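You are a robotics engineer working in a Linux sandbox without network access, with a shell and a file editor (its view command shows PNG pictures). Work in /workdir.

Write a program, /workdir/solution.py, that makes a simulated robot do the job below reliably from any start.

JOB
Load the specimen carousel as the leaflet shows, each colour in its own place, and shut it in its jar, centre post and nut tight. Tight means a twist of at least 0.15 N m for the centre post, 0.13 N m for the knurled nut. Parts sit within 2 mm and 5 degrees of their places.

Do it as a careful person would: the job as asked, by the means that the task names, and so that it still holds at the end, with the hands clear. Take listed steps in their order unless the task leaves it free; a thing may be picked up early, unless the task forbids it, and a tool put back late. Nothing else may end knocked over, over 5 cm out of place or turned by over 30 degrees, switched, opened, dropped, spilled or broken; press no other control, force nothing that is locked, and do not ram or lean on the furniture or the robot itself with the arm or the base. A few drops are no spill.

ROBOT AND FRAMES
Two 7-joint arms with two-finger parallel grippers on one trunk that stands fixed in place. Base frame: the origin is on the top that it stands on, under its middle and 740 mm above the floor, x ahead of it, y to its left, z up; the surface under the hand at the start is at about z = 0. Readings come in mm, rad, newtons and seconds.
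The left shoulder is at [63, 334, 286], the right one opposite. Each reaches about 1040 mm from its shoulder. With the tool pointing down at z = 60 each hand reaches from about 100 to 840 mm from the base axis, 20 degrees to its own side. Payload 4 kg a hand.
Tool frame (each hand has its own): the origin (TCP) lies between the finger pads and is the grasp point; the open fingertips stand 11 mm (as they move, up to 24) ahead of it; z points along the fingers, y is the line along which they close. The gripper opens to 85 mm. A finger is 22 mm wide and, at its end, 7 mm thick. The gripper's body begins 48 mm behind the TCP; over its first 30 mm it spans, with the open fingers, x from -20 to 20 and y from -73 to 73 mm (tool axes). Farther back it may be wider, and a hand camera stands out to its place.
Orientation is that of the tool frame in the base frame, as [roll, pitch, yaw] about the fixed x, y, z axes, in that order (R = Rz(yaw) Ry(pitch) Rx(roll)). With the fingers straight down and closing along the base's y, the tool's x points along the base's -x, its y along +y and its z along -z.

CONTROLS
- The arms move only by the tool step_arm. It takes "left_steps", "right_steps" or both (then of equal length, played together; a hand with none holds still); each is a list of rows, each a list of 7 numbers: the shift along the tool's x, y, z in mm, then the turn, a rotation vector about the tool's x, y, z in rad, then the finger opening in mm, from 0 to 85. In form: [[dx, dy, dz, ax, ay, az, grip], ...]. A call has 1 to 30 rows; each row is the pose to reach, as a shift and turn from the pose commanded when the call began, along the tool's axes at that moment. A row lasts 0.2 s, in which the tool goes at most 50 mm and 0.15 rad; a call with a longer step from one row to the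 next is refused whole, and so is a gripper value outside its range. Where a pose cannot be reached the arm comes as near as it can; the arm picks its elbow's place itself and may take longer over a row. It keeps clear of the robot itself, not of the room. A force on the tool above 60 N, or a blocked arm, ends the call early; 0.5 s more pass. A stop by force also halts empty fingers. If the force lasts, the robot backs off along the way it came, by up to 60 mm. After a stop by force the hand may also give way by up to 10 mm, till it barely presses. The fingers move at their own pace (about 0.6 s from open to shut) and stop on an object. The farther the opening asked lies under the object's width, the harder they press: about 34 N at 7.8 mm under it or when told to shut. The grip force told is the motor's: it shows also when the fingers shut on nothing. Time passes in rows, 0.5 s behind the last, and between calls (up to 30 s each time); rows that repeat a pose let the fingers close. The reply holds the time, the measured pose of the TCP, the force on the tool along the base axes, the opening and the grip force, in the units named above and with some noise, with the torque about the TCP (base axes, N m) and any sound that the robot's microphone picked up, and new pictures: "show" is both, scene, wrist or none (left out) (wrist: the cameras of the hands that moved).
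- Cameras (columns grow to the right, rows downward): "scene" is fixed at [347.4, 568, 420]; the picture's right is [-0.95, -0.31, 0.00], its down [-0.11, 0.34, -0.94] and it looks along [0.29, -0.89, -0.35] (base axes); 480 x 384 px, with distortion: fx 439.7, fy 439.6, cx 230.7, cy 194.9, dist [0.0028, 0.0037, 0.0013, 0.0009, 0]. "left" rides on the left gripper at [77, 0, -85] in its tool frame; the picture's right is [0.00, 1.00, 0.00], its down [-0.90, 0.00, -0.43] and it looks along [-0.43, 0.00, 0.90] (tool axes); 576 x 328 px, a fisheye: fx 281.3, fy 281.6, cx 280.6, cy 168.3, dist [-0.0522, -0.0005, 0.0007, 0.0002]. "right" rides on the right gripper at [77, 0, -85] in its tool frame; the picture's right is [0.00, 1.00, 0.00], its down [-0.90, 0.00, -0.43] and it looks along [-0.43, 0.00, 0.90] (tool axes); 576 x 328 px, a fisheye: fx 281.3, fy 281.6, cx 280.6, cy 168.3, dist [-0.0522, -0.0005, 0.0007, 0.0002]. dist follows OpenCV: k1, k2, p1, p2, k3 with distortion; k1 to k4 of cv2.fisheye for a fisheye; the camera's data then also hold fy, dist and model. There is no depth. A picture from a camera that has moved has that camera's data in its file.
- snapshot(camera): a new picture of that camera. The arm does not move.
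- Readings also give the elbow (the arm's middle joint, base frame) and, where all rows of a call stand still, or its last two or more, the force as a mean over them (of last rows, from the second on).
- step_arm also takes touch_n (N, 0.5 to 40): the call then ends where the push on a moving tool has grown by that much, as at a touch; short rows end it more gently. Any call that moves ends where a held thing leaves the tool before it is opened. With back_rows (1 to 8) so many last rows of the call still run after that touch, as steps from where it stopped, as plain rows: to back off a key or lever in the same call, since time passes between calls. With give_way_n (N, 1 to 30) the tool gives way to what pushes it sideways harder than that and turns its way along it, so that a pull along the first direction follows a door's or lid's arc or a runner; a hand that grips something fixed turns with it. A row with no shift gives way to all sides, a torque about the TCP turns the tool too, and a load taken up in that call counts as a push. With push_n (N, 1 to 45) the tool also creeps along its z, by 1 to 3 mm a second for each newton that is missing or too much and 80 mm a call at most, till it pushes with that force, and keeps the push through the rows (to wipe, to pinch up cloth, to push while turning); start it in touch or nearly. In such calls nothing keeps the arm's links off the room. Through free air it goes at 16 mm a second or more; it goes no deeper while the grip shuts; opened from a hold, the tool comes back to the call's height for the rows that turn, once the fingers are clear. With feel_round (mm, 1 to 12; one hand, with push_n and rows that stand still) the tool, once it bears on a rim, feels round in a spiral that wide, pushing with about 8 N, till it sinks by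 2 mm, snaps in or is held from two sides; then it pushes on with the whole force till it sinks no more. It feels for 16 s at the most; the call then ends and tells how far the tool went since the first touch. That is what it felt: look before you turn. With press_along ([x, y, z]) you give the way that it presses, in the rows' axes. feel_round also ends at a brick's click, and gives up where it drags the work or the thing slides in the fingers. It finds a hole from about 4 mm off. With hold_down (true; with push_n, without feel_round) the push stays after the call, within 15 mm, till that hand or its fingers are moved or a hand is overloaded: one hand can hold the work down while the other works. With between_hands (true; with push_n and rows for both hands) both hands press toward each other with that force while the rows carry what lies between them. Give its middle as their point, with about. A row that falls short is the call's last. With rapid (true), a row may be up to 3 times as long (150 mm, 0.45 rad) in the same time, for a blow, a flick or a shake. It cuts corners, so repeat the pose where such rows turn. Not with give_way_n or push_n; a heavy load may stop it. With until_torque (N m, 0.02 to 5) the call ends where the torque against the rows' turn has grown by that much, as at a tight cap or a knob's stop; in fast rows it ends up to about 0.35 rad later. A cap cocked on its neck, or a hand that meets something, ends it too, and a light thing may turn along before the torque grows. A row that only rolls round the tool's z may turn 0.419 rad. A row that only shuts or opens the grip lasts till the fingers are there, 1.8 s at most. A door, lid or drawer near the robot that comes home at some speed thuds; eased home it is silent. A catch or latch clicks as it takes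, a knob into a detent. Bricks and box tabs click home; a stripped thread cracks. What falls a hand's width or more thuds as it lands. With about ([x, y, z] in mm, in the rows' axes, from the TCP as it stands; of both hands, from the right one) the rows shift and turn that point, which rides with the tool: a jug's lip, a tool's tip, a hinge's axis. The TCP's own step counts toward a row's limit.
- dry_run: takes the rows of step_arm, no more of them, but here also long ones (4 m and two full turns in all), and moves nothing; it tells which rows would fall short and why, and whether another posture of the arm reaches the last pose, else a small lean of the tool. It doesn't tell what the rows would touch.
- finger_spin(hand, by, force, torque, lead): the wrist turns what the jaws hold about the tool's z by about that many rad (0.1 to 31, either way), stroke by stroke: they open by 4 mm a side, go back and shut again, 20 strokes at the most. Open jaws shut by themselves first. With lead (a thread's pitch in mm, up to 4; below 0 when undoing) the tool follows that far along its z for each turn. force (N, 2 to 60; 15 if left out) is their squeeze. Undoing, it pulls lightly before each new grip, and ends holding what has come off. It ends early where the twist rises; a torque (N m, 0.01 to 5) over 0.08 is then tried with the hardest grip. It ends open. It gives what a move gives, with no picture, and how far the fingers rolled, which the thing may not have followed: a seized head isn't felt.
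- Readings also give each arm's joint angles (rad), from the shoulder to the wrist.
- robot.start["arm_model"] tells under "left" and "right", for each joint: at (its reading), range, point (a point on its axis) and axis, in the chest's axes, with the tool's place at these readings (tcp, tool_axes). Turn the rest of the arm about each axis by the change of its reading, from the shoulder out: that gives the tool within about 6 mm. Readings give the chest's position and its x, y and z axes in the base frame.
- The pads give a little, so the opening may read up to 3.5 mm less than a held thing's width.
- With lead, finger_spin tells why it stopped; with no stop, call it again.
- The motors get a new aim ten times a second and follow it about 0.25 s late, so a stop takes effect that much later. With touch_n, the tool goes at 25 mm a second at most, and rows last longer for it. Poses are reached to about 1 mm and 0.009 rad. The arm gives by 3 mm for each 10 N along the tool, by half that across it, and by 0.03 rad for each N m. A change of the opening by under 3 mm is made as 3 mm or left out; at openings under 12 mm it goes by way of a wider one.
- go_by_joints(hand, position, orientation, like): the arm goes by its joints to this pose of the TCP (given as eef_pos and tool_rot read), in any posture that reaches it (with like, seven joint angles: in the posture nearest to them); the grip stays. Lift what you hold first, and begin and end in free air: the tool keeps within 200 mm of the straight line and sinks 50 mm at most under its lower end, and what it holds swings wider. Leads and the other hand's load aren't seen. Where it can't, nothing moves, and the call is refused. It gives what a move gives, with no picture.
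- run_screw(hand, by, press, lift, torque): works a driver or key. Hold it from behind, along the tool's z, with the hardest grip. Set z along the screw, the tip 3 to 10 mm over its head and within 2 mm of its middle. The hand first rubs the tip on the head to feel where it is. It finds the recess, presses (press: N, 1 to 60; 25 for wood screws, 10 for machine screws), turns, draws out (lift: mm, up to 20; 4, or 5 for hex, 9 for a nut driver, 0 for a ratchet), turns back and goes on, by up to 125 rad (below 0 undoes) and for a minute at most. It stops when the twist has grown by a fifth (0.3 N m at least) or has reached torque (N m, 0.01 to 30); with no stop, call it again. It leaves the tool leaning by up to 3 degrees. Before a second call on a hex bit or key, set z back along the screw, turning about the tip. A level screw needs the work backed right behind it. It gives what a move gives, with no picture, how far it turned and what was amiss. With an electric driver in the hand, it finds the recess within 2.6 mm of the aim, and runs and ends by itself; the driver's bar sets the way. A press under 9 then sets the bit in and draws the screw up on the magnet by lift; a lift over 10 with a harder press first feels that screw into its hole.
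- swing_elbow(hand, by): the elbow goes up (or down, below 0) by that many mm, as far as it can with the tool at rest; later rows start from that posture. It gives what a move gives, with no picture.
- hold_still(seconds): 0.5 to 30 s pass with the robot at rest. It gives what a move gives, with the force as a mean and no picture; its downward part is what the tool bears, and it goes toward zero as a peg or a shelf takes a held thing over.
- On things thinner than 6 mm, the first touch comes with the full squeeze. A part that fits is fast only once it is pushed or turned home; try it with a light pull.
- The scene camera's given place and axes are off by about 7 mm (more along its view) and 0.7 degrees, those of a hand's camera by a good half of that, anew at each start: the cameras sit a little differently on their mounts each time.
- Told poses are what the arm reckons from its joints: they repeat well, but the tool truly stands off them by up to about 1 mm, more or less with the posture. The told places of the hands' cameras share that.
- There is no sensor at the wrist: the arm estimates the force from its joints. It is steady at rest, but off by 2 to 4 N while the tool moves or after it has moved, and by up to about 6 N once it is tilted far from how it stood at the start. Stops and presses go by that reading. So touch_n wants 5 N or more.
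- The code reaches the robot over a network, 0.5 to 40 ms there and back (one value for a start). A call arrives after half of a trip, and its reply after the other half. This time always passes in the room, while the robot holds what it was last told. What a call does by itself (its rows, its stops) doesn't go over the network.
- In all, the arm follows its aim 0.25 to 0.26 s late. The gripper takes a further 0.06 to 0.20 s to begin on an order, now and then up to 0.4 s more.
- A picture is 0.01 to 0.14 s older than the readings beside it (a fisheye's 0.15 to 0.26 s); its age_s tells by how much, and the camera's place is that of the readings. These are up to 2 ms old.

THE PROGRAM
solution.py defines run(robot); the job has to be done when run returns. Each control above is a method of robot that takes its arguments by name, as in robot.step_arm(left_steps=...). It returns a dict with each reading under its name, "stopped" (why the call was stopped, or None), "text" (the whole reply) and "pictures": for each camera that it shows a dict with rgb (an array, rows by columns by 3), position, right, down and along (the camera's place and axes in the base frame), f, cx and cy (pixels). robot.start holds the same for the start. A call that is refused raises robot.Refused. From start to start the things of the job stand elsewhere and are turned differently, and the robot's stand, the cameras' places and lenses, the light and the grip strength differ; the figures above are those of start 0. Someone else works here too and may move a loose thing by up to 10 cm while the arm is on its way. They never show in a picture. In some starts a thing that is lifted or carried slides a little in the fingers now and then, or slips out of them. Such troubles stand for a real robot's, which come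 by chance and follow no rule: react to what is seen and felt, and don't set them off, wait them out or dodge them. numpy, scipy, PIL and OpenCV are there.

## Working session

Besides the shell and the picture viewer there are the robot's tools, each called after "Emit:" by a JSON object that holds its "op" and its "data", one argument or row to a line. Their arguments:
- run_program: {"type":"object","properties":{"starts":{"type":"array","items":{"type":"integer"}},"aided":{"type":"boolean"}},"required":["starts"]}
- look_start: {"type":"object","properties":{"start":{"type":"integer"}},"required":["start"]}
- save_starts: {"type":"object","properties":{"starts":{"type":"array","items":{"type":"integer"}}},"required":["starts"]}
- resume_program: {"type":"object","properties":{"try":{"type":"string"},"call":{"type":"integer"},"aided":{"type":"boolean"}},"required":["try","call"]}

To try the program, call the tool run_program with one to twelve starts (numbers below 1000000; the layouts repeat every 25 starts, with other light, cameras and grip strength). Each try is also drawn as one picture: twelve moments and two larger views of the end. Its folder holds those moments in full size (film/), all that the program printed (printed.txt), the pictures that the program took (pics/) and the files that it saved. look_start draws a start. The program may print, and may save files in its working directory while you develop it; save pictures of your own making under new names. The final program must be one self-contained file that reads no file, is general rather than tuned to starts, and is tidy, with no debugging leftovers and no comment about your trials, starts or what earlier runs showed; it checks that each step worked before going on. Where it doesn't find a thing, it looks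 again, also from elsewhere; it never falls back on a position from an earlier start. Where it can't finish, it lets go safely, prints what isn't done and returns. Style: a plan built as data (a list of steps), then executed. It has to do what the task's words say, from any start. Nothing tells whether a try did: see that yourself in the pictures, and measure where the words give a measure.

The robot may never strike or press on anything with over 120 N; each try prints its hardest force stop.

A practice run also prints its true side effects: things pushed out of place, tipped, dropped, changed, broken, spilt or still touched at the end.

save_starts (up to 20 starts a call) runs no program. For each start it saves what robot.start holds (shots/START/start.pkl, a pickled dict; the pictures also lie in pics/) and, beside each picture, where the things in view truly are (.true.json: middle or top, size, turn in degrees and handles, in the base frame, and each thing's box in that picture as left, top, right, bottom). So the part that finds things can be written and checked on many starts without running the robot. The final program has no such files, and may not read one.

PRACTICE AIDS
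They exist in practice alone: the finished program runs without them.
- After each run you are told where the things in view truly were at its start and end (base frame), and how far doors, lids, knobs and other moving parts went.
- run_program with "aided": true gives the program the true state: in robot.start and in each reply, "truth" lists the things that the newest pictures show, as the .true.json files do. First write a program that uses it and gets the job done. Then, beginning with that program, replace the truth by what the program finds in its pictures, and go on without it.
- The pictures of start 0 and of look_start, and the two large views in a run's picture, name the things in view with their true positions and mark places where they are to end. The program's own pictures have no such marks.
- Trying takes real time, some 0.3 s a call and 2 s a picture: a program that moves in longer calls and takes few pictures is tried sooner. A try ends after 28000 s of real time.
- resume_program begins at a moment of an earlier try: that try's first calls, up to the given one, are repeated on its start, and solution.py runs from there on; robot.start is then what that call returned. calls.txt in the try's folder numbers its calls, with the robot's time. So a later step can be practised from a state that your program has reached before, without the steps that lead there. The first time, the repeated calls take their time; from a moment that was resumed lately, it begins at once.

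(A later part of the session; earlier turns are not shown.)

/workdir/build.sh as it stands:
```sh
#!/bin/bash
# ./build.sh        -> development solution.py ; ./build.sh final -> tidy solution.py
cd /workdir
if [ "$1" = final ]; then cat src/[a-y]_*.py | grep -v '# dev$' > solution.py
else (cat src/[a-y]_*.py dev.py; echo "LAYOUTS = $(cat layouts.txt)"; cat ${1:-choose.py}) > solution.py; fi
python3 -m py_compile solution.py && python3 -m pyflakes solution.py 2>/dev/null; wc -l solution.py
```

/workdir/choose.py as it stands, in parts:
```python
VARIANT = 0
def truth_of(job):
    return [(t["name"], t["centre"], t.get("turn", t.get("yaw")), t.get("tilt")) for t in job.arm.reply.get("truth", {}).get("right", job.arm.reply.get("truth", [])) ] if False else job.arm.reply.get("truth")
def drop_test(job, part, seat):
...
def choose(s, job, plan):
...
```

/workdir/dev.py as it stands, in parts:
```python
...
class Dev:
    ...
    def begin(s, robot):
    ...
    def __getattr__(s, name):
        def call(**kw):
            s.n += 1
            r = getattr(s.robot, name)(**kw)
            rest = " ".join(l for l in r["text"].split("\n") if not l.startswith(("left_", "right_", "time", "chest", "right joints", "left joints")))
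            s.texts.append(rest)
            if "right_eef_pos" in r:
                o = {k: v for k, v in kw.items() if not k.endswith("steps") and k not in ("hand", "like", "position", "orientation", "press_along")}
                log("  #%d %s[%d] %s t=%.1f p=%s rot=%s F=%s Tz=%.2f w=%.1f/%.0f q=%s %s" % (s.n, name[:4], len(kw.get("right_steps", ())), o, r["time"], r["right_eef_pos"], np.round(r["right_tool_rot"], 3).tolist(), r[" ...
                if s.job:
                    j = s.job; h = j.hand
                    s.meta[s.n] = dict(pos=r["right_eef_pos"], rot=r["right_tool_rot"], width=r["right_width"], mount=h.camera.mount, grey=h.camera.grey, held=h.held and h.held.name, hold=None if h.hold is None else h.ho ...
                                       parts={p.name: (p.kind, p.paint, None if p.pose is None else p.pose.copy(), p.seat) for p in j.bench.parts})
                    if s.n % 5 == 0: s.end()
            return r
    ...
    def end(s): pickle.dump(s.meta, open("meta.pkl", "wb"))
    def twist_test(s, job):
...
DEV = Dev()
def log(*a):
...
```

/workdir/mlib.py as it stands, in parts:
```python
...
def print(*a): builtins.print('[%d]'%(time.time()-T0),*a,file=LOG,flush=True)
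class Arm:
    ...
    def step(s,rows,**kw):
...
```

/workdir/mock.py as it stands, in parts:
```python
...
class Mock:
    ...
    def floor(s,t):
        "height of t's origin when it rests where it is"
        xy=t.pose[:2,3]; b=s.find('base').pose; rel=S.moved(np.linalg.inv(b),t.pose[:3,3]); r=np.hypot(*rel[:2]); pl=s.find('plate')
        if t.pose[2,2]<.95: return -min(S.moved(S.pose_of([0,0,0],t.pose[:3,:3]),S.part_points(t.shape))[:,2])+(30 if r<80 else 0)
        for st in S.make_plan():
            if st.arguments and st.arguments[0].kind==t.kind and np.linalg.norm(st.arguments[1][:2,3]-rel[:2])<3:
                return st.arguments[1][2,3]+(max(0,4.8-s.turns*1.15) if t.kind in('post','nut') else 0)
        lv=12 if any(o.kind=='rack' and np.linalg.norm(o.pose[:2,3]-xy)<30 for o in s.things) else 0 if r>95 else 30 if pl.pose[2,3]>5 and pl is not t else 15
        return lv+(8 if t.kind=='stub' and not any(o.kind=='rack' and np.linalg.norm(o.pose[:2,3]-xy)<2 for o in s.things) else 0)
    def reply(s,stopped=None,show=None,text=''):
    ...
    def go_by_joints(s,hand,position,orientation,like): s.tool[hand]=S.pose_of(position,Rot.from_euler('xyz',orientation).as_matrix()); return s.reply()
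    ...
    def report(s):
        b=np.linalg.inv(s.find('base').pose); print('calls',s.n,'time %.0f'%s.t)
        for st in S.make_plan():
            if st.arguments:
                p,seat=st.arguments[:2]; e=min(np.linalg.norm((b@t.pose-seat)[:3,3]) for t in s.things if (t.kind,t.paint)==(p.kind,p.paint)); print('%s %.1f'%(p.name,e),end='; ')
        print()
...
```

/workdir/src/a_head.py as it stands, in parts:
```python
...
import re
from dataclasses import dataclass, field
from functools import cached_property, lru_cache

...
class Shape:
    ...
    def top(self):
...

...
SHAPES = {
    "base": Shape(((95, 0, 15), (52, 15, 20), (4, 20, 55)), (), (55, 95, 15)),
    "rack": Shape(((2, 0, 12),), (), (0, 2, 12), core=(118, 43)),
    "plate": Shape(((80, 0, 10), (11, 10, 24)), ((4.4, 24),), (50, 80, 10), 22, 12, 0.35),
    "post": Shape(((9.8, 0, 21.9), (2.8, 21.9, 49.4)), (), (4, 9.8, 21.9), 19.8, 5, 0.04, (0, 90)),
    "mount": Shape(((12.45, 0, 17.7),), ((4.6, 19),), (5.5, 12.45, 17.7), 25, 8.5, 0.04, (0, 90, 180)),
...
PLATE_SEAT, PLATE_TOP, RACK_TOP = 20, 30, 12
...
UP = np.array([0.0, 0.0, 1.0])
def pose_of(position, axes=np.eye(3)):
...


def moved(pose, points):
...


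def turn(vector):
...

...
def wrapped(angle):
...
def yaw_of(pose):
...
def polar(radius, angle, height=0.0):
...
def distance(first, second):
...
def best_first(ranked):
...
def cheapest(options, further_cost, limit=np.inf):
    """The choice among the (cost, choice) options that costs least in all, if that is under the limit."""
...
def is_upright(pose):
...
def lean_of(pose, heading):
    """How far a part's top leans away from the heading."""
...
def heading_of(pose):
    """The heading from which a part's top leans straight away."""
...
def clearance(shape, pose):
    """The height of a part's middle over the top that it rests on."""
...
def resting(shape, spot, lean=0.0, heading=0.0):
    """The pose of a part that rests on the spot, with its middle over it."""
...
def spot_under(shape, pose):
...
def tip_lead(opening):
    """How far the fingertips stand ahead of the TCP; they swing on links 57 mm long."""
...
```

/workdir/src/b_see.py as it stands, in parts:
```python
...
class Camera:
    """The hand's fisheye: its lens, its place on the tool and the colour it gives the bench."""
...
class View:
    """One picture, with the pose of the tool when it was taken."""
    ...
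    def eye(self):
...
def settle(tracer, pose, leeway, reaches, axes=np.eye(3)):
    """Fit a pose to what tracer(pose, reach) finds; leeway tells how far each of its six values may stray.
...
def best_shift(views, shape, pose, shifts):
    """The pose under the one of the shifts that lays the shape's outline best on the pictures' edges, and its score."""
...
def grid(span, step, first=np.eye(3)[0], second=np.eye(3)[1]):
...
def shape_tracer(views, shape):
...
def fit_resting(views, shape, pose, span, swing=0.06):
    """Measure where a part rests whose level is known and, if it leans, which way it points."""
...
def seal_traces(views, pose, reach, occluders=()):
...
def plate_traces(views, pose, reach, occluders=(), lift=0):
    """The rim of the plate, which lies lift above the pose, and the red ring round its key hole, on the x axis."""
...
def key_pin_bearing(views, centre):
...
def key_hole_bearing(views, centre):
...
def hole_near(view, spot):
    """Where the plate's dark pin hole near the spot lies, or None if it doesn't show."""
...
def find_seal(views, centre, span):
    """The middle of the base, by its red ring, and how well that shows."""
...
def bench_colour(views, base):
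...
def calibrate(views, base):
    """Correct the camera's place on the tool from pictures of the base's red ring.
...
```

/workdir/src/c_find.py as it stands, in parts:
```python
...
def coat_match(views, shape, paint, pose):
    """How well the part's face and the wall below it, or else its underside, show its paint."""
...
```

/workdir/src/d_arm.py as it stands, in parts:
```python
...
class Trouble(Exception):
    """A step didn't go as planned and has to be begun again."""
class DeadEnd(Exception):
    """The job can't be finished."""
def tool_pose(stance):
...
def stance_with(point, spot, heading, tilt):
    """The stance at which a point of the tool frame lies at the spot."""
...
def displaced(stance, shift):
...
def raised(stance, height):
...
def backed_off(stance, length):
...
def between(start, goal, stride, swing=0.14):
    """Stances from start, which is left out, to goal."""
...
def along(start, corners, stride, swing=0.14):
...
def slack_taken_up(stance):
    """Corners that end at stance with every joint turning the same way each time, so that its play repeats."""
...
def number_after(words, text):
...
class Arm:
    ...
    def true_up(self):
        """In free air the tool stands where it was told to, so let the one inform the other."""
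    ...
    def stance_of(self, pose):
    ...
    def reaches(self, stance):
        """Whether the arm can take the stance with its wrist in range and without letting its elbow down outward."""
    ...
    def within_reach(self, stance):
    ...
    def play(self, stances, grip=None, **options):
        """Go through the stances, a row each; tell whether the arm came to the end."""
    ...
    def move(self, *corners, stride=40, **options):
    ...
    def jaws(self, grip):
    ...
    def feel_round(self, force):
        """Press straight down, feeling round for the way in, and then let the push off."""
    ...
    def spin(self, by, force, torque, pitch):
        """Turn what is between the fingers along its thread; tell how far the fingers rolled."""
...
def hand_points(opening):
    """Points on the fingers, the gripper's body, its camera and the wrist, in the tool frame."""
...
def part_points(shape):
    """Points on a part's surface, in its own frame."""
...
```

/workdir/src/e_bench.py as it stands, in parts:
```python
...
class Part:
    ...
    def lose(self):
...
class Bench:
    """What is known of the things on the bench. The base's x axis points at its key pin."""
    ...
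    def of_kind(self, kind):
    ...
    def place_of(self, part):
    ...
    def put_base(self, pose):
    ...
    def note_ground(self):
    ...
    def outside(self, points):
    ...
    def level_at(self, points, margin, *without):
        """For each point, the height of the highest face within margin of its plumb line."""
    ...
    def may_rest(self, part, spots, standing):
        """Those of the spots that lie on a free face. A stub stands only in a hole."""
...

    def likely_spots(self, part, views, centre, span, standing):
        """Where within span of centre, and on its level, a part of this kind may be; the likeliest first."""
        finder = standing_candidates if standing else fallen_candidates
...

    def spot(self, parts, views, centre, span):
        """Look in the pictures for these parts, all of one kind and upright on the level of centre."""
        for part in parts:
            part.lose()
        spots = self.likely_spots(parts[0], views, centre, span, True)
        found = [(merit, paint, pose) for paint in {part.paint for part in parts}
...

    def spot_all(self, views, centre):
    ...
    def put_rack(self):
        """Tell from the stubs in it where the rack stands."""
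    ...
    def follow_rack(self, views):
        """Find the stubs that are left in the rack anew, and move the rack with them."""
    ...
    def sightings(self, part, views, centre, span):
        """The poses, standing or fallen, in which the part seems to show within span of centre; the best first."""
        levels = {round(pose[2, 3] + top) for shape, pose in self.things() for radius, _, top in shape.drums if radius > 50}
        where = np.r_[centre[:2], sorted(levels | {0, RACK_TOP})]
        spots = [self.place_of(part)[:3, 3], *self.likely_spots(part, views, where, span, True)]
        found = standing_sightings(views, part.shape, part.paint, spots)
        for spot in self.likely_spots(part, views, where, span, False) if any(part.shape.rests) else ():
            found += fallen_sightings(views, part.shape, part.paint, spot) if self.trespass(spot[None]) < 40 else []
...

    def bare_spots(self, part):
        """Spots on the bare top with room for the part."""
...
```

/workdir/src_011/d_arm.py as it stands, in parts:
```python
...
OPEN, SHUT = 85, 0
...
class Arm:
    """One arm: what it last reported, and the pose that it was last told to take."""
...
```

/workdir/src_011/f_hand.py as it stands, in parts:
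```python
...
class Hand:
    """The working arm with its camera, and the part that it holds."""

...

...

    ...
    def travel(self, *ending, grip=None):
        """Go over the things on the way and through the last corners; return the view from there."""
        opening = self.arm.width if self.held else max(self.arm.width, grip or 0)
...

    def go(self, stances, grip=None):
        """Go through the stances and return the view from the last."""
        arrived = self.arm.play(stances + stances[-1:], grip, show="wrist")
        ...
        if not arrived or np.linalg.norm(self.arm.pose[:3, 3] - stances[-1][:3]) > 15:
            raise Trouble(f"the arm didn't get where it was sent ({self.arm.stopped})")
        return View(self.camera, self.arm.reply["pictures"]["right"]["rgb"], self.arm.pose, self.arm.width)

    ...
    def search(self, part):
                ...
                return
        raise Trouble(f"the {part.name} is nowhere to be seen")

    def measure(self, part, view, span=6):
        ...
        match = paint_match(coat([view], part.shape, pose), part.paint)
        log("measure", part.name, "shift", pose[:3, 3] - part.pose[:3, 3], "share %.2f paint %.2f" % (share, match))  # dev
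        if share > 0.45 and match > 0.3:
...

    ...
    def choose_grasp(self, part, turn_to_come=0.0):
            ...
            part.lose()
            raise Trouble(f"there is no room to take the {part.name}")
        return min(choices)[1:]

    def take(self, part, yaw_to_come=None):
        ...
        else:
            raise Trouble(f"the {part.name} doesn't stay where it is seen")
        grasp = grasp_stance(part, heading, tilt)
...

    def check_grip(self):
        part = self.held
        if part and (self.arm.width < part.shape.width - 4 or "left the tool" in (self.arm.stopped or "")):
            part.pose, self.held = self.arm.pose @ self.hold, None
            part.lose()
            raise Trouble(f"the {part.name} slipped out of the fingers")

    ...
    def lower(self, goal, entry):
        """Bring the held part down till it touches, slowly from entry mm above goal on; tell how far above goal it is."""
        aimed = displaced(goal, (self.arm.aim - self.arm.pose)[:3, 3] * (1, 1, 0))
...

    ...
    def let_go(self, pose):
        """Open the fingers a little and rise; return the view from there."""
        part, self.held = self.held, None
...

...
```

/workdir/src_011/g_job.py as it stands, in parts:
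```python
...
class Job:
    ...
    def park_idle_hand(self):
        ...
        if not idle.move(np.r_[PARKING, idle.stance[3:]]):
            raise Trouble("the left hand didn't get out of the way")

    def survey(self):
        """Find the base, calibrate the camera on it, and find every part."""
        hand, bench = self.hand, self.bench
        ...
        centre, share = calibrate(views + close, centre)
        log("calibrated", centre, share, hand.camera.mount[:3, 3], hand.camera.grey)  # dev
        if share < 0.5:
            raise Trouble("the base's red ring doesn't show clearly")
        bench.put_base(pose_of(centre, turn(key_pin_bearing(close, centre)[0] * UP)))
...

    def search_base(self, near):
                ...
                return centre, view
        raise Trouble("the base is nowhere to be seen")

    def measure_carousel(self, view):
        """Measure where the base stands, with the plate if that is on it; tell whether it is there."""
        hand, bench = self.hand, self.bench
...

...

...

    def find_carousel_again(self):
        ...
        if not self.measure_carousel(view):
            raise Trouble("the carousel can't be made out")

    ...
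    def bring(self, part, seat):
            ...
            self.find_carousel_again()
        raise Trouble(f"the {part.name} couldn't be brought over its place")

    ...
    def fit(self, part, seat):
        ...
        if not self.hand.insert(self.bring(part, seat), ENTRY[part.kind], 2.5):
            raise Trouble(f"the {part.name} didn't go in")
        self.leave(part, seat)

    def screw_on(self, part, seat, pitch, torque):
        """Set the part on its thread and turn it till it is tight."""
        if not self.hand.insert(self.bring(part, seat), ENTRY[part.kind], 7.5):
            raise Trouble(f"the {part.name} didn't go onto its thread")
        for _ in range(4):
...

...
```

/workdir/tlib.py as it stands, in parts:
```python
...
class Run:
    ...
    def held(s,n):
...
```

```bash
cd /workdir; diff <(grep -A12 '^SHAPES' src_011/a_head.py) <(grep -A12 '^SHAPES' src/a_head.py) | grep '^<'
python3 - <<'EOF'
s=open('/workdir/src/e_bench.py').read()
old=s[s.index("    def likely_spots("):s.index("    def spot(self")]
new='''    def likely_spots(self, part, views, centres, span, standing):
        """Where a part of this kind may be, within span of one of the centres and on its level; the likeliest first."""
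        finder = standing_candidates if standing else fallen_candidates
        ranked = [entry for centre in centres for entry in finder(views, part.shape, centre, span)]
        return self.may_rest(part, [spot for _, spot in best_first(ranked)], standing)[:200 if standing else 12]

'''
s=s.replace(old,new)
s=s.replace("self.likely_spots(parts[0], views, centre, span, True)","self.likely_spots(parts[0], views, [centre], span, True)")
s=s.replace('''        where = np.r_[centre[:2], sorted(levels | {0, RACK_TOP})]
        spots = [self.place_of(part)[:3, 3], *self.likely_spots(part, views, where, span, True)]''','''        centres = [np.r_[centre[:2], level] for level in levels | {0, RACK_TOP}]
        spots = [self.place_of(part)[:3, 3], *self.likely_spots(part, views, centres, span, True)]''')
s=s.replace("self.likely_spots(part, views, where, span, False)","self.likely_spots(part, views, centres, span, False)")
old=s[s.index("    def bare_spots("):]
new='''    def bare_spots(self, part, margin):
        """Spots on the bare top that have room for the part and this margin round it."""
        radius = part.shape.radius
        spots = np.concatenate([grid(450, 30) + self.base.pose[:3, 3], [part.pose[:3, 3]]]) * (1, 1, 0)
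        return list(spots[(self.outside(spots) < 10 - radius) & (self.level_at(spots, radius + margin, part) == 0)])
'''
s=s.replace(old,new)
open('/workdir/src/e_bench.py','w').write(s)
EOF
cat > src/f_grasp.py <<'EOF'


# ---------------------------------------------------------------- ways to hold a part
#
# A "hold" is a part's pose in the tool frame. A part that has fallen over, or that lies too far off to be
# taken from straight above, is taken with the fingers tilted, put down at another tilt and taken again.

TILTS = np.radians(np.arange(-30, 61, 3))
SWINGS = np.radians(np.arange(-120, 121, 10))       # headings, counted from the arm's bearing
PAD = 11                                            # half the width of a finger
REGRIP = 20                                         # the cost of putting a part down and taking it again


def is_ready(shape, hold):
    """Whether a part that is held so can be put into its seat."""
    return -hold[2, 2] > np.cos(shape.slant)


def releases(shape, hold):
    """The ways to put a held part down: the cost of what is left to do, its lean, the tilt, the height of its middle."""
    middle, sines, cosines = moved(hold, shape.middle * UP), np.sin(TILTS), np.cos(TILTS)
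    leans = np.arccos(np.clip(sines * hold[0, 2] - cosines * hold[2, 2], -1, 1))
    over_fingers = sines * middle[0] + PAD * np.abs(sines) + cosines * (tip_lead(shape.width) - middle[2]) + 1
    for index, rest in enumerate(np.radians(shape.rests)):
        height = clearance(shape, pose_of(UP, turn([0, rest, 0])))
        misses, falls = np.abs(leans - rest), np.maximum(over_fingers - height, 0)
        costs = np.where((misses < 0.17) & (falls < 5), REGRIP * (index + 1) + 10 * misses + falls + np.abs(TILTS), np.inf)
        best = costs.argmin()
        yield costs[best], rest, TILTS[best], height + falls[best]


def work_left(shape, hold):
    return 0 if is_ready(shape, hold) else min(releases(shape, hold))[0]


def standing_grasps(shape, pose, bearing):
    """Groups of stances that hold a standing part alike, each with a cost and the part's width between the fingers."""
    for tilt in TILTS:
        crossing = np.clip(23 * tilt, -9, 9)        # tilted pads hold the part near their lower corner
        spot = pose[:3, 3] + (shape.tips + (PAD - abs(crossing)) * abs(np.sin(tilt))) * UP
        point = (-crossing, 0, tip_lead(shape.width))
        yield [stance_with(point, spot, bearing + swing, tilt) for swing in SWINGS], 8 * abs(tilt) + 2 * (tilt != 0), shape.width


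def fallen_grasps(shape, pose, bearing):
    """The same for a fallen part. Where its diameter can't be got at, it may be taken askew from straight above."""
    middle, room = moved(pose, shape.middle * UP), clearance(shape, pose) - 1.5
    lengthwise = [[bearing + wrapped(heading_of(pose) + side - bearing)] for side in (0, np.pi)]
    for headings, tilt, aside in product([bearing + SWINGS] if pose[2, 2] < -0.98 else lengthwise, TILTS[::2], range(-8, 9, 2)):
        deepest = shape.middle - 0.8 if abs(lean_of(pose, headings[0]) - tilt) < shape.slant else 6
        depth = min((room - PAD * abs(np.sin(tilt)) - aside * np.sin(tilt)) / np.cos(tilt), deepest)
        if depth > 0:
            point = (aside, 0, tip_lead(shape.width) - depth)
            cost = 2 * abs(tilt) + 0.1 * abs(aside) + 4 / (1 + depth)
            yield [stance_with(point, middle, heading, tilt) for heading in headings], cost, shape.width
    for heading, aside in product(bearing + SWINGS, (-4, 0, 4)):
        across = polar(1, heading + np.pi / 2)
        extents = (moved(pose, part_points(shape)) - middle) @ across
        spot, width = middle + (extents.max() + extents.min()) / 2 * across, np.ptp(extents)
        yield [stance_with((aside, 0, tip_lead(width) - min(room, 6)), spot, heading, 0)], 8 + 0.1 * abs(aside), width
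EOF
git mv 2>/dev/null; mv src/h_plan.py src/i_plan.py; mv src/g_job.py src/h_job.py; rm src/f_hand.py
cat > src/g_hand.py <<'EOF'


# ---------------------------------------------------------------- looking, taking and putting down

LOOK_GAP = 45           # the hand looks at a part from this far off before it takes it
CAMERA_TILT = 0.445     # with this tilt the camera looks straight down
BERTH = 12              # by this much the hand passes over things
LOOKOUTS = [np.array([x, y]) for x in (400, 580, 760, 940) for y in (-600, -360, -120, 120)]


def lookouts(near):
    """The place itself, and then places ever farther off."""
    return [near[:2], *sorted(LOOKOUTS, key=lambda place: np.linalg.norm(place - near[:2]))]


class Hand:
    """The working arm with its camera, and the part that it holds."""

    def __init__(self, robot, bench):
        self.arm, self.bench = Arm(robot, "right"), bench
        self.camera = Camera(robot.start["pictures"]["right"], self.arm.pose)
        self.held, self.hold, self.held_width = None, None, 0

    # -------- moving

    def points_at(self, stance, opening):
        points = hand_points(round(opening))
        if self.held:
            points = np.concatenate([points, moved(self.hold, part_points(self.held.shape))])
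        return moved(tool_pose(stance), points)

    def clear_height(self, stance, opening):
        """The least height of the stance at which the hand, with what it holds, passes over the things there."""
        points = self.points_at(stance, opening)
        return stance[2] + BERTH + (self.bench.level_at(points, BERTH, self.held) - points[:, 2]).max()

    def crowding(self, stance, opening, part, *further):
        """How hard the things round the part hem the hand in at the stance and above it; infinite if it can't go there."""
        stances = [stance, raised(stance, LOOK_GAP), raised(stance, 15), *further]
        if not all(self.arm.reaches(stance) for stance in stances):
            return np.inf
        points = np.concatenate([moved(tool_pose(stance), hand_points(round(opening))) for stance in stances])
        gaps, trespass = self.bench.gaps(points, part), self.bench.trespass(points)
        if min(gaps.min(), points[:, 2].min()) < 0.3 or trespass > 40:
            return np.inf
        return ((np.maximum(7 - gaps, 0) ** 2).sum() + trespass) / 10

    def route(self, goal, opening):
        """Corners that lead to over the goal. A held part goes no higher than it has to, so that it can't fall far."""
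        start = self.arm.stance
        line = [self.arm.within_reach(stance) for stance in [start, *between(start, goal, 20)]]
        heights = np.array([self.clear_height(stance, opening) for stance in line])
        heights[0], heights[-1] = max(heights[0], start[2] + (20 if self.held else 0)), max(heights[-1], goal[2])
        if self.held:
            ramp = 10 * np.arange(len(line))
            heights = np.maximum.accumulate(np.maximum.accumulate((heights - ramp)[::-1])[::-1] + ramp)
            return [raised(stance, height - stance[2]) for stance, height in zip(line, heights)]
        return [raised(end, max(heights.max(), 85) - end[2]) for end in (start, goal)]

    def travel(self, *ending, grip=None):
        """Go over the things on the way and through the last corners; return the view from there."""
        grip = None if self.held else grip
        corners = [*self.route(ending[0], max(self.arm.width, grip or 0)), *ending]
        return self.go(along(self.arm.stance, corners, 25 if self.held else 40), grip)

    def go(self, stances, grip=None):
        """Go through the stances and return the view from the last."""
        stances = [self.arm.within_reach(stance) for stance in stances]
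        arrived = self.arm.play(stances + stances[-1:], grip, show="wrist")
        self.check_grip()
        self.arm.true_up()
        if not arrived or np.linalg.norm(self.arm.pose[:3, 3] - stances[-1][:3]) > 15:
            raise Trouble(f"the arm didn't get where it was sent ({self.arm.stopped})")
        return View(self.camera, self.arm.reply["pictures"]["right"]["rgb"], self.arm.pose, self.arm.width)

    # -------- looking

    def lookout(self, spot):
        """The stance at which the camera looks straight down from that spot, or from as near to it as is safe."""
        stance = self.arm.within_reach(stance_with(self.camera.mount[:3, 3], spot, 0, CAMERA_TILT))
        while self.bench.trespass(self.points_at(stance, self.arm.width)) > 0:
            stance = self.arm.within_reach(displaced(stance, (0, 10, 0)))
        return raised(stance, max(self.clear_height(stance, OPEN) - stance[2], 0))

    def look_at(self, place, height):
        """Two views, side by side, from this height over the place."""
        first = self.travel(self.lookout(np.array([place[0], place[1] - height / 4, height])), grip=15)
        return [first, self.travel(self.lookout(first.eye[:3, 3] + (0, height / 2, 0)))]

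    def search(self, part):
        """Look for a part, first where it was seen last, and look closely at whatever seems to be it."""
        bench, near = self.bench, self.bench.base.pose[:3, 3] if part.last_seen is None else part.last_seen
        for height, least in ((250, 0.55), (210, 0.45)):
            examined = []
            for place in lookouts(near):
                for merit, pose in bench.sightings(part, self.look_at(place, height), place, 200)[:6]:
                    spot = spot_under(part.shape, pose)
                    log("seems", part.name, "%.2f" % merit, spot, "%.2f" % pose[2, 2])  # dev
                    if merit > 0.25 and all(np.linalg.norm((spot - other)[:2]) > 15 for other in examined):
                        examined.append(spot)
                        found = bench.sightings(part, self.look_at(spot, spot[2] + part.shape.top + 165), spot, 30)
                        log("close", [("%.2f" % q, spot_under(part.shape, p).round(), "%.2f" % p[2, 2]) for q, p in found[:4]])  # dev
                        if found and found[0][0] > least:
                            part.pose = found[0][1]
                            return bench.note_ground()
        raise DeadEnd(f"the {part.name} is nowhere to be seen")

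    def measure(self, part, view):
        """Measure a part that rests close by; tell whether it is there."""
        pose, share = fit_resting([view], part.shape, part.pose, 6, 0.2)
        if part.kind == "plate":
            pose[:3, :3] = turn(key_hole_bearing([view], pose[:3, 3])[0] * UP)
            pose, share = settle(lambda at, reach: plate_traces([view], at, reach), pose, (2, 2, 0, 0, 0, 0.05), (2, 1.5))
        match = coat_match([view], part.shape, part.paint, pose)
        log("measure", part.name, "shift", pose[:3, 3] - part.pose[:3, 3], "share %.2f paint %.2f" % (share, match))  # dev
        if share > 0.42 and match > 0.3:
            part.pose = pose
        return part.pose is pose

    # -------- taking

    def drawbacks(self, part, stance):
        """What speaks against a grasp: that it has failed, or that the plate's key hole can't be seen and turned home."""
        cost = REGRIP * sum(np.abs(stance - miss)[3:].max() < 0.25 for miss in part.misses)
        if part.kind == "plate":
            from_key, base = stance[3] - yaw_of(part.pose), self.bench.base.pose
            swing = wrapped(yaw_of(base) + from_key - self.arm.bearing(base[:3, 3]))
            cost += 1.5 * (1 - np.cos(from_key)) + (0.3 * abs(swing) if abs(swing) < 2.1 else np.inf)
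        return cost

    def best_grasp(self, part, limit=np.inf):
        """The stance at which the part is best taken, its width there and the opening; None if there is none."""
        bearing, options = self.arm.bearing(part.pose[:3, 3]), []
        for stances, cost, width in (standing_grasps if is_upright(part.pose) else fallen_grasps)(part.shape, part.pose, bearing):
            cost += work_left(part.shape, np.linalg.inv(tool_pose(stances[0])) @ part.pose)
            options += [(cost + 0.5 * abs(stance[3] - bearing) + self.drawbacks(part, stance) + price, (stance, width, width + spare))
                        for stance in stances for spare, price in ((12, 0), (6, 1))]

        def crowding(choice):
            grasp, _, opening = choice
            return self.crowding(grasp, opening, part, *(backed_off(grasp, gap) for gap in (15, 30, LOOK_GAP)))

        return cheapest(options, crowding, limit)

    def take(self, part):
        """Look at the part from close by and grip it. If it doesn't show there, it is sought; if found there again, taken."""
        doubted = None
        for _ in range(6):
            if part.pose is None:
                self.search(part)
            expected, choice = part.pose, self.best_grasp(part)
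            if choice is None:
                part.lose()
                raise Trouble(f"there is no room to take the {part.name}")
            grasp, width, opening = choice
            log("grasp", part.name, grasp, "width %.1f opening %.1f" % (width, opening))  # dev
            view = self.travel(backed_off(grasp, LOOK_GAP), grip=opening)
            if self.measure(part, view) or (doubted is not None and distance(doubted, expected) < 3):
                motion = part.pose @ np.linalg.inv(expected)
                if distance(part.pose, expected) < 4 and abs(yaw_of(motion)) < 0.25:
                    return self.grip(part, self.arm.stance_of(motion @ tool_pose(grasp)), width)
            elif part.racked:
                self.bench.follow_rack(self.look_at(self.bench.rack.pose[:3, 3], 300))
            else:
                part.lose()
            doubted = expected
        raise Trouble(f"the {part.name} doesn't stay where it is seen")

    def grip(self, part, grasp, width):
        opening = self.arm.grip
        self.arm.move(backed_off(grasp, LOOK_GAP - 10), grasp, stride=5, touch_n=8)
        arrived = np.linalg.norm(self.arm.pose[:3, 3] - grasp[:3]) < 3
        if arrived:
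            self.arm.jaws(SHUT)
        if not (arrived and (width - 3.5 if is_upright(part.pose) else 4) < self.arm.width < width + 2):
            part.misses.append(grasp)
            self.arm.jaws(opening)
            raise Trouble(f"the fingers didn't get hold of the {part.name}")
        self.held, self.hold, self.held_width = part, np.linalg.inv(self.arm.pose) @ part.pose, self.arm.width
        self.hold[1, 3] = (np.linalg.inv(tool_pose(grasp)) @ part.pose)[1, 3]

    def check_grip(self):
        part = self.held
        if part and (self.arm.width < self.held_width / 2 or "left the tool" in (self.arm.stopped or "")):
            part.pose, self.held = self.arm.pose @ self.hold, None
            part.lose()
            raise Trouble(f"the {part.name} slipped out of the fingers")

    def check_hold(self, view):
        """Measure how the held part sits in the fingers, and whether it has slid; tell whether it shows there."""
        shape, axes, expected = self.held.shape, view.tool[:3, :3], view.tool @ self.hold
        tracer = shape_tracer([view], shape)
        guess = best_shift([view], shape, expected, grid(3, 0.5, axes[:, 0], 0.2 * axes[:, 1]))[0]
        pose, share = settle(tracer, guess, (2, 0.5, 0, 0, 0, 0), (1.5, 1.25), axes)
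        guess = best_shift([view], shape, expected, grid(6, 0.5, axes[:, 0], axes[:, 2]))[0]
        slid, slid_share = settle(tracer, guess, (2, 0.5, 2, 0, 0.1, 0), (3, 1.5, 1.25), axes)
        log("hold", self.held.name, self.hold[:3, 3], "shift", (pose - expected)[:3, 3] @ axes, "%.2f" % share, "free", (slid - expected)[:3, 3] @ axes,  # dev
            np.degrees(Rotation.from_matrix(slid[:3, :3] @ expected[:3, :3].T).as_rotvec() @ axes), "%.2f" % slid_share)  # dev
        if slid_share > share + 0.15:
            pose, share = slid, slid_share
        if self.held.kind == "plate":
            pose = settle(lambda at, reach: plate_traces([view], at, reach), pose, (0, 0, 0, 0, 0, 0.06), (6, 3, 1.5))[0]
            log("yaw in hand %.1f" % np.degrees(yaw_of(pose @ np.linalg.inv(expected))))  # dev
        if share > 0.35:
            self.hold = np.linalg.inv(view.tool) @ pose
        return share > 0.35

    # -------- putting down

    def placing(self, pose, heading):
        """The stance at which the held part is upright at the pose. The plate's key decides the heading."""
        tilt = np.arctan2(self.hold[0, 2], -self.hold[2, 2])
        if self.held.kind == "plate":
            bearing = self.arm.bearing(pose[:3, 3])
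            heading = bearing + wrapped(yaw_of(pose) - yaw_of(tool_pose([0, 0, 0, bearing, tilt]) @ self.hold))
        return stance_with(self.hold[:3, 3], pose[:3, 3], heading, tilt)

    def release_crowding(self, stance):
        return self.crowding(stance, self.held_width + 8.5, self.held, raised(stance, 30))

    def best_heading(self, pose):
        """The heading at which the held part is best put at the pose; None if there is no room."""
        return cheapest([(0.5 * abs(swing), self.arm.bearing(pose[:3, 3]) + swing) for swing in SWINGS],
                        lambda heading: self.release_crowding(self.placing(pose, heading)))

    def lower(self, goal, entry):
        """Bring the held part down till it touches, slowly from entry mm above goal on; tell how far above goal it is."""
        aimed = displaced(goal, (self.arm.aim - self.arm.pose)[:3, 3] * (1, 1, 0))
        corners = slack_taken_up(raised(aimed, entry + 2))
        self.arm.play(along(self.arm.stance, corners, 5) + between(corners[-1], raised(aimed, -6), 2.5), touch_n=9)
        self.check_grip()
        log("lower", self.held.name, self.arm.pose[:3, 3] - goal[:3], "comp", aimed[:2] - goal[:2])  # dev
        return self.arm.pose[2, 3] - goal[2]

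    def insert(self, goal, entry, highest):
        """Lower the held part to goal and, if it stops short, feel for the way in; tell whether it went in."""
        if self.lower(goal, entry) > 2.5:
            self.arm.feel_round(10)
            self.check_grip()
            log("felt", self.arm.pose[:3, 3] - goal[:3])  # dev
        return -3 < self.arm.pose[2, 3] - goal[2] < highest

    def let_go(self):
        """Open the fingers a little and rise; return the view from there."""
        self.held = None
        self.arm.jaws(self.held_width + 8.5)
        return self.go(between(self.arm.stance, raised(self.arm.stance, LOOK_GAP), 15))

    def best_release(self):
        """The stance at which the held part is best put down to be taken again, and the lean at which it then rests."""
        part, here = self.held, self.arm.pose[:3, 3]
        middle, options = moved(self.hold, part.shape.middle * UP), []
        ways = [way for way in releases(part.shape, self.hold) if way[0] < np.inf]
        for spot in self.bench.bare_spots(part, 18) or self.bench.bare_spots(part, 3):
            bearing = self.arm.bearing(spot)
            too_far = not self.arm.reaches(np.r_[spot + (part.shape.top + 2 * LOOK_GAP) * UP, bearing, 0])
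            cost = np.linalg.norm(spot - here) / 50 + REGRIP * too_far
            options += [(cost + price + 0.5 * abs(swing), (spot, bearing + swing, price, *way))
                        for price, *way in ways for swing in SWINGS[::2]]

        def stance_for(choice):
            spot, heading, _, _, tilt, height = choice
            return stance_with(middle, spot + height * UP, heading, tilt)

        def hindrance(choice):
            spot, _, price, rest, _, _ = choice
            cost = self.release_crowding(stance_for(choice))
            if rest and cost < np.inf:
                trial = resting(part.shape, spot, rest, heading_of(tool_pose(stance_for(choice)) @ self.hold))
                cost += 4 * (self.best_grasp(replace(part, pose=trial, misses=[]), price - 2) is None)
            return cost

        choice = cheapest(options, hindrance)
        if choice is None:
            raise Trouble(f"there is no room to put the {part.name} down")
        return stance_for(choice), choice[3]

    def set_aside(self):
        """Put the held part down on the bare top."""
        part, (stance, rest) = self.held, self.best_release()
        log("aside", part.name, stance, "rest %.2f" % rest)  # dev
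        self.travel(raised(stance, 22))
        self.lower(stance, 4)
        pose = self.arm.pose @ self.hold
        part.pose, part.misses = pose_of(pose[:3, 3] * (1, 1, 0), turn(yaw_of(pose) * UP)), []
        if rest:
            part.lose()
        self.let_go()
EOF
sed -i 's/^from dataclasses import dataclass, field$/from dataclasses import dataclass, field, replace/; s/^from functools import cached_property, lru_cache$/from functools import cached_property, lru_cache\nfrom itertools import product/' src/a_head.py; head -20 src/a_head.py
```

```text
<     "rack": Shape(((34, 0, 12),), (), (0, 34, 12)),       # the piece of it round one hole
<     "plate": Shape(((80, 0, 10), (11, 10, 24)), ((4.4, 24),), (50, 80, 10), 22, 12),
<     "post": Shape(((10, 0, 22), (3, 22, 50)), (), (4, 10, 22), 20, 5),
<     "mount": Shape(((12.5, 0, 18),), ((4.6, 19),), (5.5, 12.5, 18), 25, 8.5),
<     "collar": Shape(((15, 0, 10),), ((10.4, 10),), (10.4, 15, 10), 30, 1.5),
<     "stub": Shape(((9, 0, 6), (8, 6, 10), (1.6, -8, 0)), (), (0, 8, 10), 18, 1.5),
<     "lid": Shape(((90, 0, 52), (14, 52, 66)), ((3.3, 66),), (4.5, 14, 66), 28, 54),
<     "nut": Shape(((15.5, 0, 15),), (), (0, 15.5, 15), 31, 3),
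"""Load the specimen carousel as its leaflet shows and shut it in its jar.

The right hand does the work and looks with its own camera. Every part is a turned shape, so it is
found and measured by fitting its outline to the edges in the pictures. Lengths are in mm, and a
pose is a 4 x 4 matrix in the base frame.
"""
import re
from dataclasses import dataclass, field, replace
from functools import cached_property, lru_cache
from itertools import product

import cv2
import numpy as np
from scipy.ndimage import gaussian_filter1d, maximum_filter
from scipy.optimize import least_squares
from scipy.spatial import ConvexHull
from scipy.spatial.transform import Rotation

# ---------------------------------------------------------------- the parts
```

```bash
cd /workdir; sed -i 's/gaps, trespass = self.bench.gaps(points, part), /gaps, trespass = self.bench.gaps(points, part, self.held), /' src/g_hand.py
cat > src/h_job.py <<'EOF'


# ---------------------------------------------------------------- the steps of the job

PARKING = (250, 380, 330)
ELBOW_UP = (0.4, 0.0, 0.0, 1.8, 0.0, 0.9, -0.4)
SURVEY = np.array([(440, -170, 450), (520, -40, 300), (660, -360, 380), (880, -400, 320)])

# how far above its seat, or above the start of its thread, a part may first touch
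ENTRY = {"plate": 35, "post": 7, "mount": 7, "collar": 9, "stub": 8, "lid": 30, "nut": 5}


@dataclass(frozen=True)
class Thread:
    pitch: float
    length: float       # from where it catches down to the seat
    tight: float        # the twist that the job asks for, in N m


class Job:
    def __init__(self, robot, parts):
        self.robot, self.bench = robot, Bench(parts)
        self.hand = Hand(robot, self.bench)
        self.arm = self.hand.arm

    @property
    def plate_is_on(self):
        return self.bench.of_kind("plate")[0].seated

    # -------- getting ready

    def park_idle_hand(self):
        idle = Arm(self.robot, "left")
        if not idle.move(np.r_[PARKING, idle.stance[3:]]):
            raise Trouble("the left hand didn't get out of the way")

    def survey(self):
        """Find the base, calibrate the camera on it, and find every part."""
        hand, bench, middle = self.hand, self.bench, SURVEY.mean(0)
        self.arm.move(raised(self.arm.stance, 400 - self.arm.stance[2]))
        self.arm.go_by_joints(hand.lookout(SURVEY[0]), ELBOW_UP)
        views = [hand.go(between(self.arm.stance, hand.lookout(spot), 40), OPEN) for spot in SURVEY]
        centre, clarity = find_seal(views, middle, 350)
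        log("seal", centre, clarity)  # dev
        if clarity < 0.3:
            centre = self.search_base(middle)
        hand.camera.grey = bench_colour(views, centre)
        close = [hand.travel(np.r_[centre[:2], 100, heading, 0], grip=OPEN) for heading in (-1.4, 0, 1.4)]
        views = [View(hand.camera, view.rgb, view.tool, view.opening) for view in views]
        centre, share = calibrate(views + close, centre)
        log("calibrated", centre, share, hand.camera.mount[:3, 3], hand.camera.grey)  # dev
        if share < 0.5:
            raise Trouble("the base's red ring doesn't show clearly")
        bench.put_base(pose_of(centre, turn(key_pin_bearing(close, centre)[0] * UP)))
        bench.spot_all(views, middle)
        bench.note_ground()
        for part in bench.parts:
            if part.pose is None:
                hand.search(part)
        bench.put_rack()

    # -------- keeping track of the carousel

    def search_base(self, near):
        for place, height in zip([near[:2], *lookouts(near)], chain([280], repeat(450))):
            view = self.hand.travel(self.hand.lookout(np.r_[place, height]), grip=OPEN)
            centre, clarity = find_seal([view], view.eye[:3, 3], 250)
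            if clarity > 0.3:
                return centre
        raise Trouble("the base is nowhere to be seen")

    def measure_carousel(self, view):
        """Measure where the base stands, with the plate if that is on it; tell whether it is there."""
        hand, bench = self.hand, self.bench
        occluders = [(part.shape, part.pose) for part in bench.parts if part.seated and part.kind != "lid"]
        if hand.held and hand.held.kind != "lid":
            occluders.append((hand.held.shape, view.tool @ hand.hold))
        on_plate = [(shape, pose) for shape, pose in occluders if shape is not SHAPES["plate"]]

        def tracer(pose, reach):
            rim = plate_traces([view], pose, reach, on_plate, PLATE_SEAT) if self.plate_is_on else []
            return seal_traces([view], pose, reach, occluders) + rim

        expected = pose_of(bench.base.pose[:3, 3] * (1, 1, 0), bench.base.pose[:3, :3])
        pose, share = settle(tracer, expected, (3, 3, 0.5, 0, 0, 0.008 * self.plate_is_on), (6, 3, 1.5))
        log("carousel", pose[:3, 3], "%.1f" % np.degrees(yaw_of(pose)), "shift", (pose - bench.base.pose)[:3, 3], "share %.2f" % share)  # dev
        if share > 0.5:
            bench.put_base(pose)
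        return share > 0.5

    def find_carousel_again(self):
        hand, bench = self.hand, self.bench
        if hand.held and hand.held.kind in ("plate", "lid"):
            hand.set_aside()
        centre = self.search_base(bench.base.pose[:3, 3])
        bench.put_base(pose_of(centre, bench.base.pose[:3, :3]))
        views = hand.look_at(centre, 260)
        centre = settle(lambda pose, reach: seal_traces(views, pose, reach), bench.base.pose, (3, 3, 0, 0, 0, 0), (4, 2))[0][:3, 3]
        bearing = key_hole_bearing(views, centre + PLATE_SEAT * UP) if self.plate_is_on else key_pin_bearing(views, centre)
        bench.put_base(pose_of(centre, turn(bearing[0] * UP)))
        bench.note_ground()
        if not self.measure_carousel(views[-1]):
            raise Trouble("the carousel can't be made out")

    # -------- loading it

    def aim(self, part, heading):
        """Hold the part over its seat and look; return the stance at which it would sit there, or None if it can't."""
        hand, bench = self.hand, self.bench
        hover = raised(hand.placing(bench.place_of(part), heading), ENTRY[part.kind] + (20 if part.kind in ("post", "nut") else 16))
        if part.kind == "plate":
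            hover = displaced(hover, polar(-20, hover[3]))      # so that the red ring shows beside it
        view = hand.travel(*slack_taken_up(hover))
        if not (hand.check_hold(view) and is_ready(part.shape, hand.hold)):
            return hand.set_aside()
        if not self.measure_carousel(view):
            return self.find_carousel_again()
        place = bench.place_of(part)
        hole = hole_near(view, place[:3, 3]) if part.kind == "stub" else None
        log("hole", None if hole is None else hole - place[:3, 3])  # dev
        return hand.placing(place if hole is None else pose_of(hole), heading)

    def bring(self, part):
        """Get the part over its seat, held straight; return the stance at which it would sit there."""
        hand = self.hand
        for _ in range(8):
            if hand.held is None:
                hand.take(part)
            heading = hand.best_heading(self.bench.place_of(part)) if is_ready(part.shape, hand.hold) else None
            goal = hand.set_aside() if heading is None else self.aim(part, heading)
            if goal is not None:
                return goal
        raise Trouble(f"the {part.name} couldn't be brought over its place")

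    def sits(self, part):
        return part.pose is not None and is_upright(part.pose) and distance(part.pose, self.bench.place_of(part)) < 2.5

    def fit(self, part):
        """Put the part into its seat on the carousel, and see that it stays there."""
        hand, bench = self.hand, self.bench
        if part.pose is None:
            hand.search(part)
        if hand.held or not self.sits(part):
            if not hand.insert(self.bring(part), ENTRY[part.kind], 4.5):
                raise Trouble(f"the {part.name} didn't go in")
            part.pose = bench.place_of(part)
            view = hand.let_go()
            part.pose, share = fit_resting([view], part.shape, part.pose, 4)
            log("left", part.name, (part.pose - bench.place_of(part))[:3, 3], "share %.2f" % share)  # dev
            if share < 0.35 or not self.sits(part):
                part.lose()
                raise Trouble(f"the {part.name} doesn't show in its place")
        part.seated, part.pose = True, bench.place_of(part)

    def tighten(self, thread):
        """Spin what is between the fingers till it resists; tell whether it ran down its thread and is tight."""
        needed, rolled, force = 2 * np.pi * thread.length / thread.pitch, 0, 15
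        for _ in range(6):
            rolled += self.arm.spin(18, force, 1.6 * thread.tight, thread.pitch)
            stop = self.arm.stopped or ""
            if "torque asked" in stop or number_after("at about", stop) > 1.15 * thread.tight:
                return rolled > 0.6 * needed
            if rolled > needed + 20:
                break
            force = 60 if stop else force
        return False

    def screw_on(self, part, thread):
        """Set the part on its thread and turn it till it is tight."""
        hand = self.hand
        if not hand.insert(raised(self.bring(part), thread.length), ENTRY[part.kind], 2.5):
            raise Trouble(f"the {part.name} didn't go onto its thread")
        if not self.tighten(thread):
            self.unscrew(thread)
            raise Trouble(f"the {part.name} didn't run down its thread")
        DEV.twist_test(self)  # dev
        part.seated, part.pose = True, self.bench.place_of(part)
        hand.let_go()

    def unscrew(self, thread):
        for _ in range(4):
            self.arm.spin(-20, 30, 1.0, thread.pitch)
            if self.arm.width < self.hand.held_width + 2:
                return self.arm.jaws(SHUT)
        raise DeadEnd(f"the {self.hand.held.name} is stuck on its thread")

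    # -------- after a mishap, and at the end

    def recover(self, afresh):
        """Get clear after a step went wrong; to begin afresh, put the part down and measure the carousel anew."""
        self.arm.move(self.arm.within_reach(raised(self.arm.stance, 30)), stride=15)
        self.hand.check_grip()
        if afresh and self.hand.held:
            self.hand.set_aside()
            self.find_carousel_again()

    def withdraw(self):
        hand = self.hand
        if hand.held and self.arm.width > hand.held_width + 2:
            hand.let_go()
        elif hand.held:
            hand.set_aside()
        hand.go(between(self.arm.stance, raised(self.arm.stance, 120), 40))
        self.arm.jaws(OPEN)
EOF
cat > src/i_plan.py <<'EOF'


# ---------------------------------------------------------------- the plan

# The leaflet's places, in degrees from the key pin, anticlockwise as seen from above, in its order.
MOUNTS = {"black": 60, "red": 300, "green": 180}
STUBS = {"yellow": 36, "black": 72, "orange": 108, "blue": 144, "white": 180,
         "red": 216, "teal": 252, "pink": 288, "green": 324, "purple": 0}
ATTEMPTS = 8


@dataclass
class Step:
    title: str
    action: callable
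    arguments: tuple = ()


def seat_at(height, radius=0, degrees=0):
    return pose_of(polar(radius, np.radians(degrees), height))


def make_plan():
    def fitting(name, kind, paint, seat):
        return Step(f"put the {name} in its place", Job.fit, (Part(name, kind, paint, seat),))

    def screwing(name, kind, paint, seat, thread):
        return Step(f"screw the {name} tight", Job.screw_on, (Part(name, kind, paint, seat), thread))

    return [
        Step("move the left hand aside", Job.park_idle_hand),
        Step("find the parts", Job.survey),
        fitting("plate", "plate", "white", seat_at(PLATE_SEAT)),
        screwing("centre post", "post", "brass", seat_at(44), Thread(pitch=1.25, length=4.8, tight=0.15)),
        *(fitting(f"{paint} mount", "mount", paint, seat_at(24, 34, degrees)) for paint, degrees in MOUNTS.items()),
        *(fitting(f"{paint} mount's collar", "collar", "copper", seat_at(34, 34, degrees)) for paint, degrees in MOUNTS.items()),
        *(fitting(f"{paint} stub", "stub", paint, seat_at(PLATE_TOP, 66, degrees)) for paint, degrees in STUBS.items()),
        fitting("lid", "lid", "white", seat_at(16)),
        screwing("knurled nut", "nut", "black", seat_at(82), Thread(pitch=1.0, length=7.1, tight=0.13)),
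    ]


def carry_out(job, step):
    """Try the step till it works; tell whether it did."""
    for attempt in range(ATTEMPTS):
        log("=== STEP", step.title)  # dev
        try:
            if attempt:
                job.recover(afresh=attempt % 3 == 0)
            step.action(job, *step.arguments)
            return True
        except (Trouble, DeadEnd, job.robot.Refused) as trouble:
            print(f"{step.title}: {trouble}")
            log("TROUBLE", trouble)  # dev
            if isinstance(trouble, DeadEnd):
                break
    return False


def run(robot):
    robot = DEV.begin(robot)  # dev
    plan = make_plan()
    job = Job(robot, [step.arguments[0] for step in plan if step.arguments])
    plan = DEV.choose(job, plan)  # dev
    while plan and carry_out(job, plan[0]):
        plan.pop(0)
    carry_out(job, Step("take the hand away", Job.withdraw))
    print("Not done: " + "; ".join(step.title for step in plan) if plan else "The carousel is loaded and shut in its jar.")
    DEV.end()  # dev
EOF
sed -i 's/^from itertools import product/from itertools import chain, product, repeat/' src/a_head.py
python3 - <<'EOF'
s=open('/workdir/dev.py').read()
s=s.replace("rack=list(j.bench.rack), free_top=list(j.bench.free_top),","rack=j.bench.rack.pose, ground=j.bench.ground and j.bench.ground.points[j.bench.ground.vertices],")
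s=s.replace("p.pose.copy(), p.seat)","p.pose.copy(), p.seat if p.seated else None)")
open('/workdir/dev.py','w').write(s)
open('/workdir/all.py','w').write('VARIANT = 0\ndef choose(s, job, plan): return plan\n')
m=open('/workdir/mock.py').read()
m=m.replace("if st.arguments and st.arguments[0].kind==t.kind and np.linalg.norm(st.arguments[1][:2,3]-rel[:2])<3:\n                return st.arguments[1][2,3]+(max(0,4.8-s.turns*1.15)","if st.arguments and st.arguments[0].kind==t.kind and np.linalg.norm(st.arguments[0].seat[:2,3]-rel[:2])<3:\n                return st.arguments[0].seat[2,3]+(max(0,st.arguments[1].length-s.turns*st.arguments[1].pitch)")
m=m.replace("p,seat=st.arguments[:2];","p=st.arguments[0]; seat=p.seat;")
open('/workdir/mock.py','w').write(m)
EOF
cp choose.py choose_012.py; ./build.sh all.py
```

```text
1670 solution.py
```

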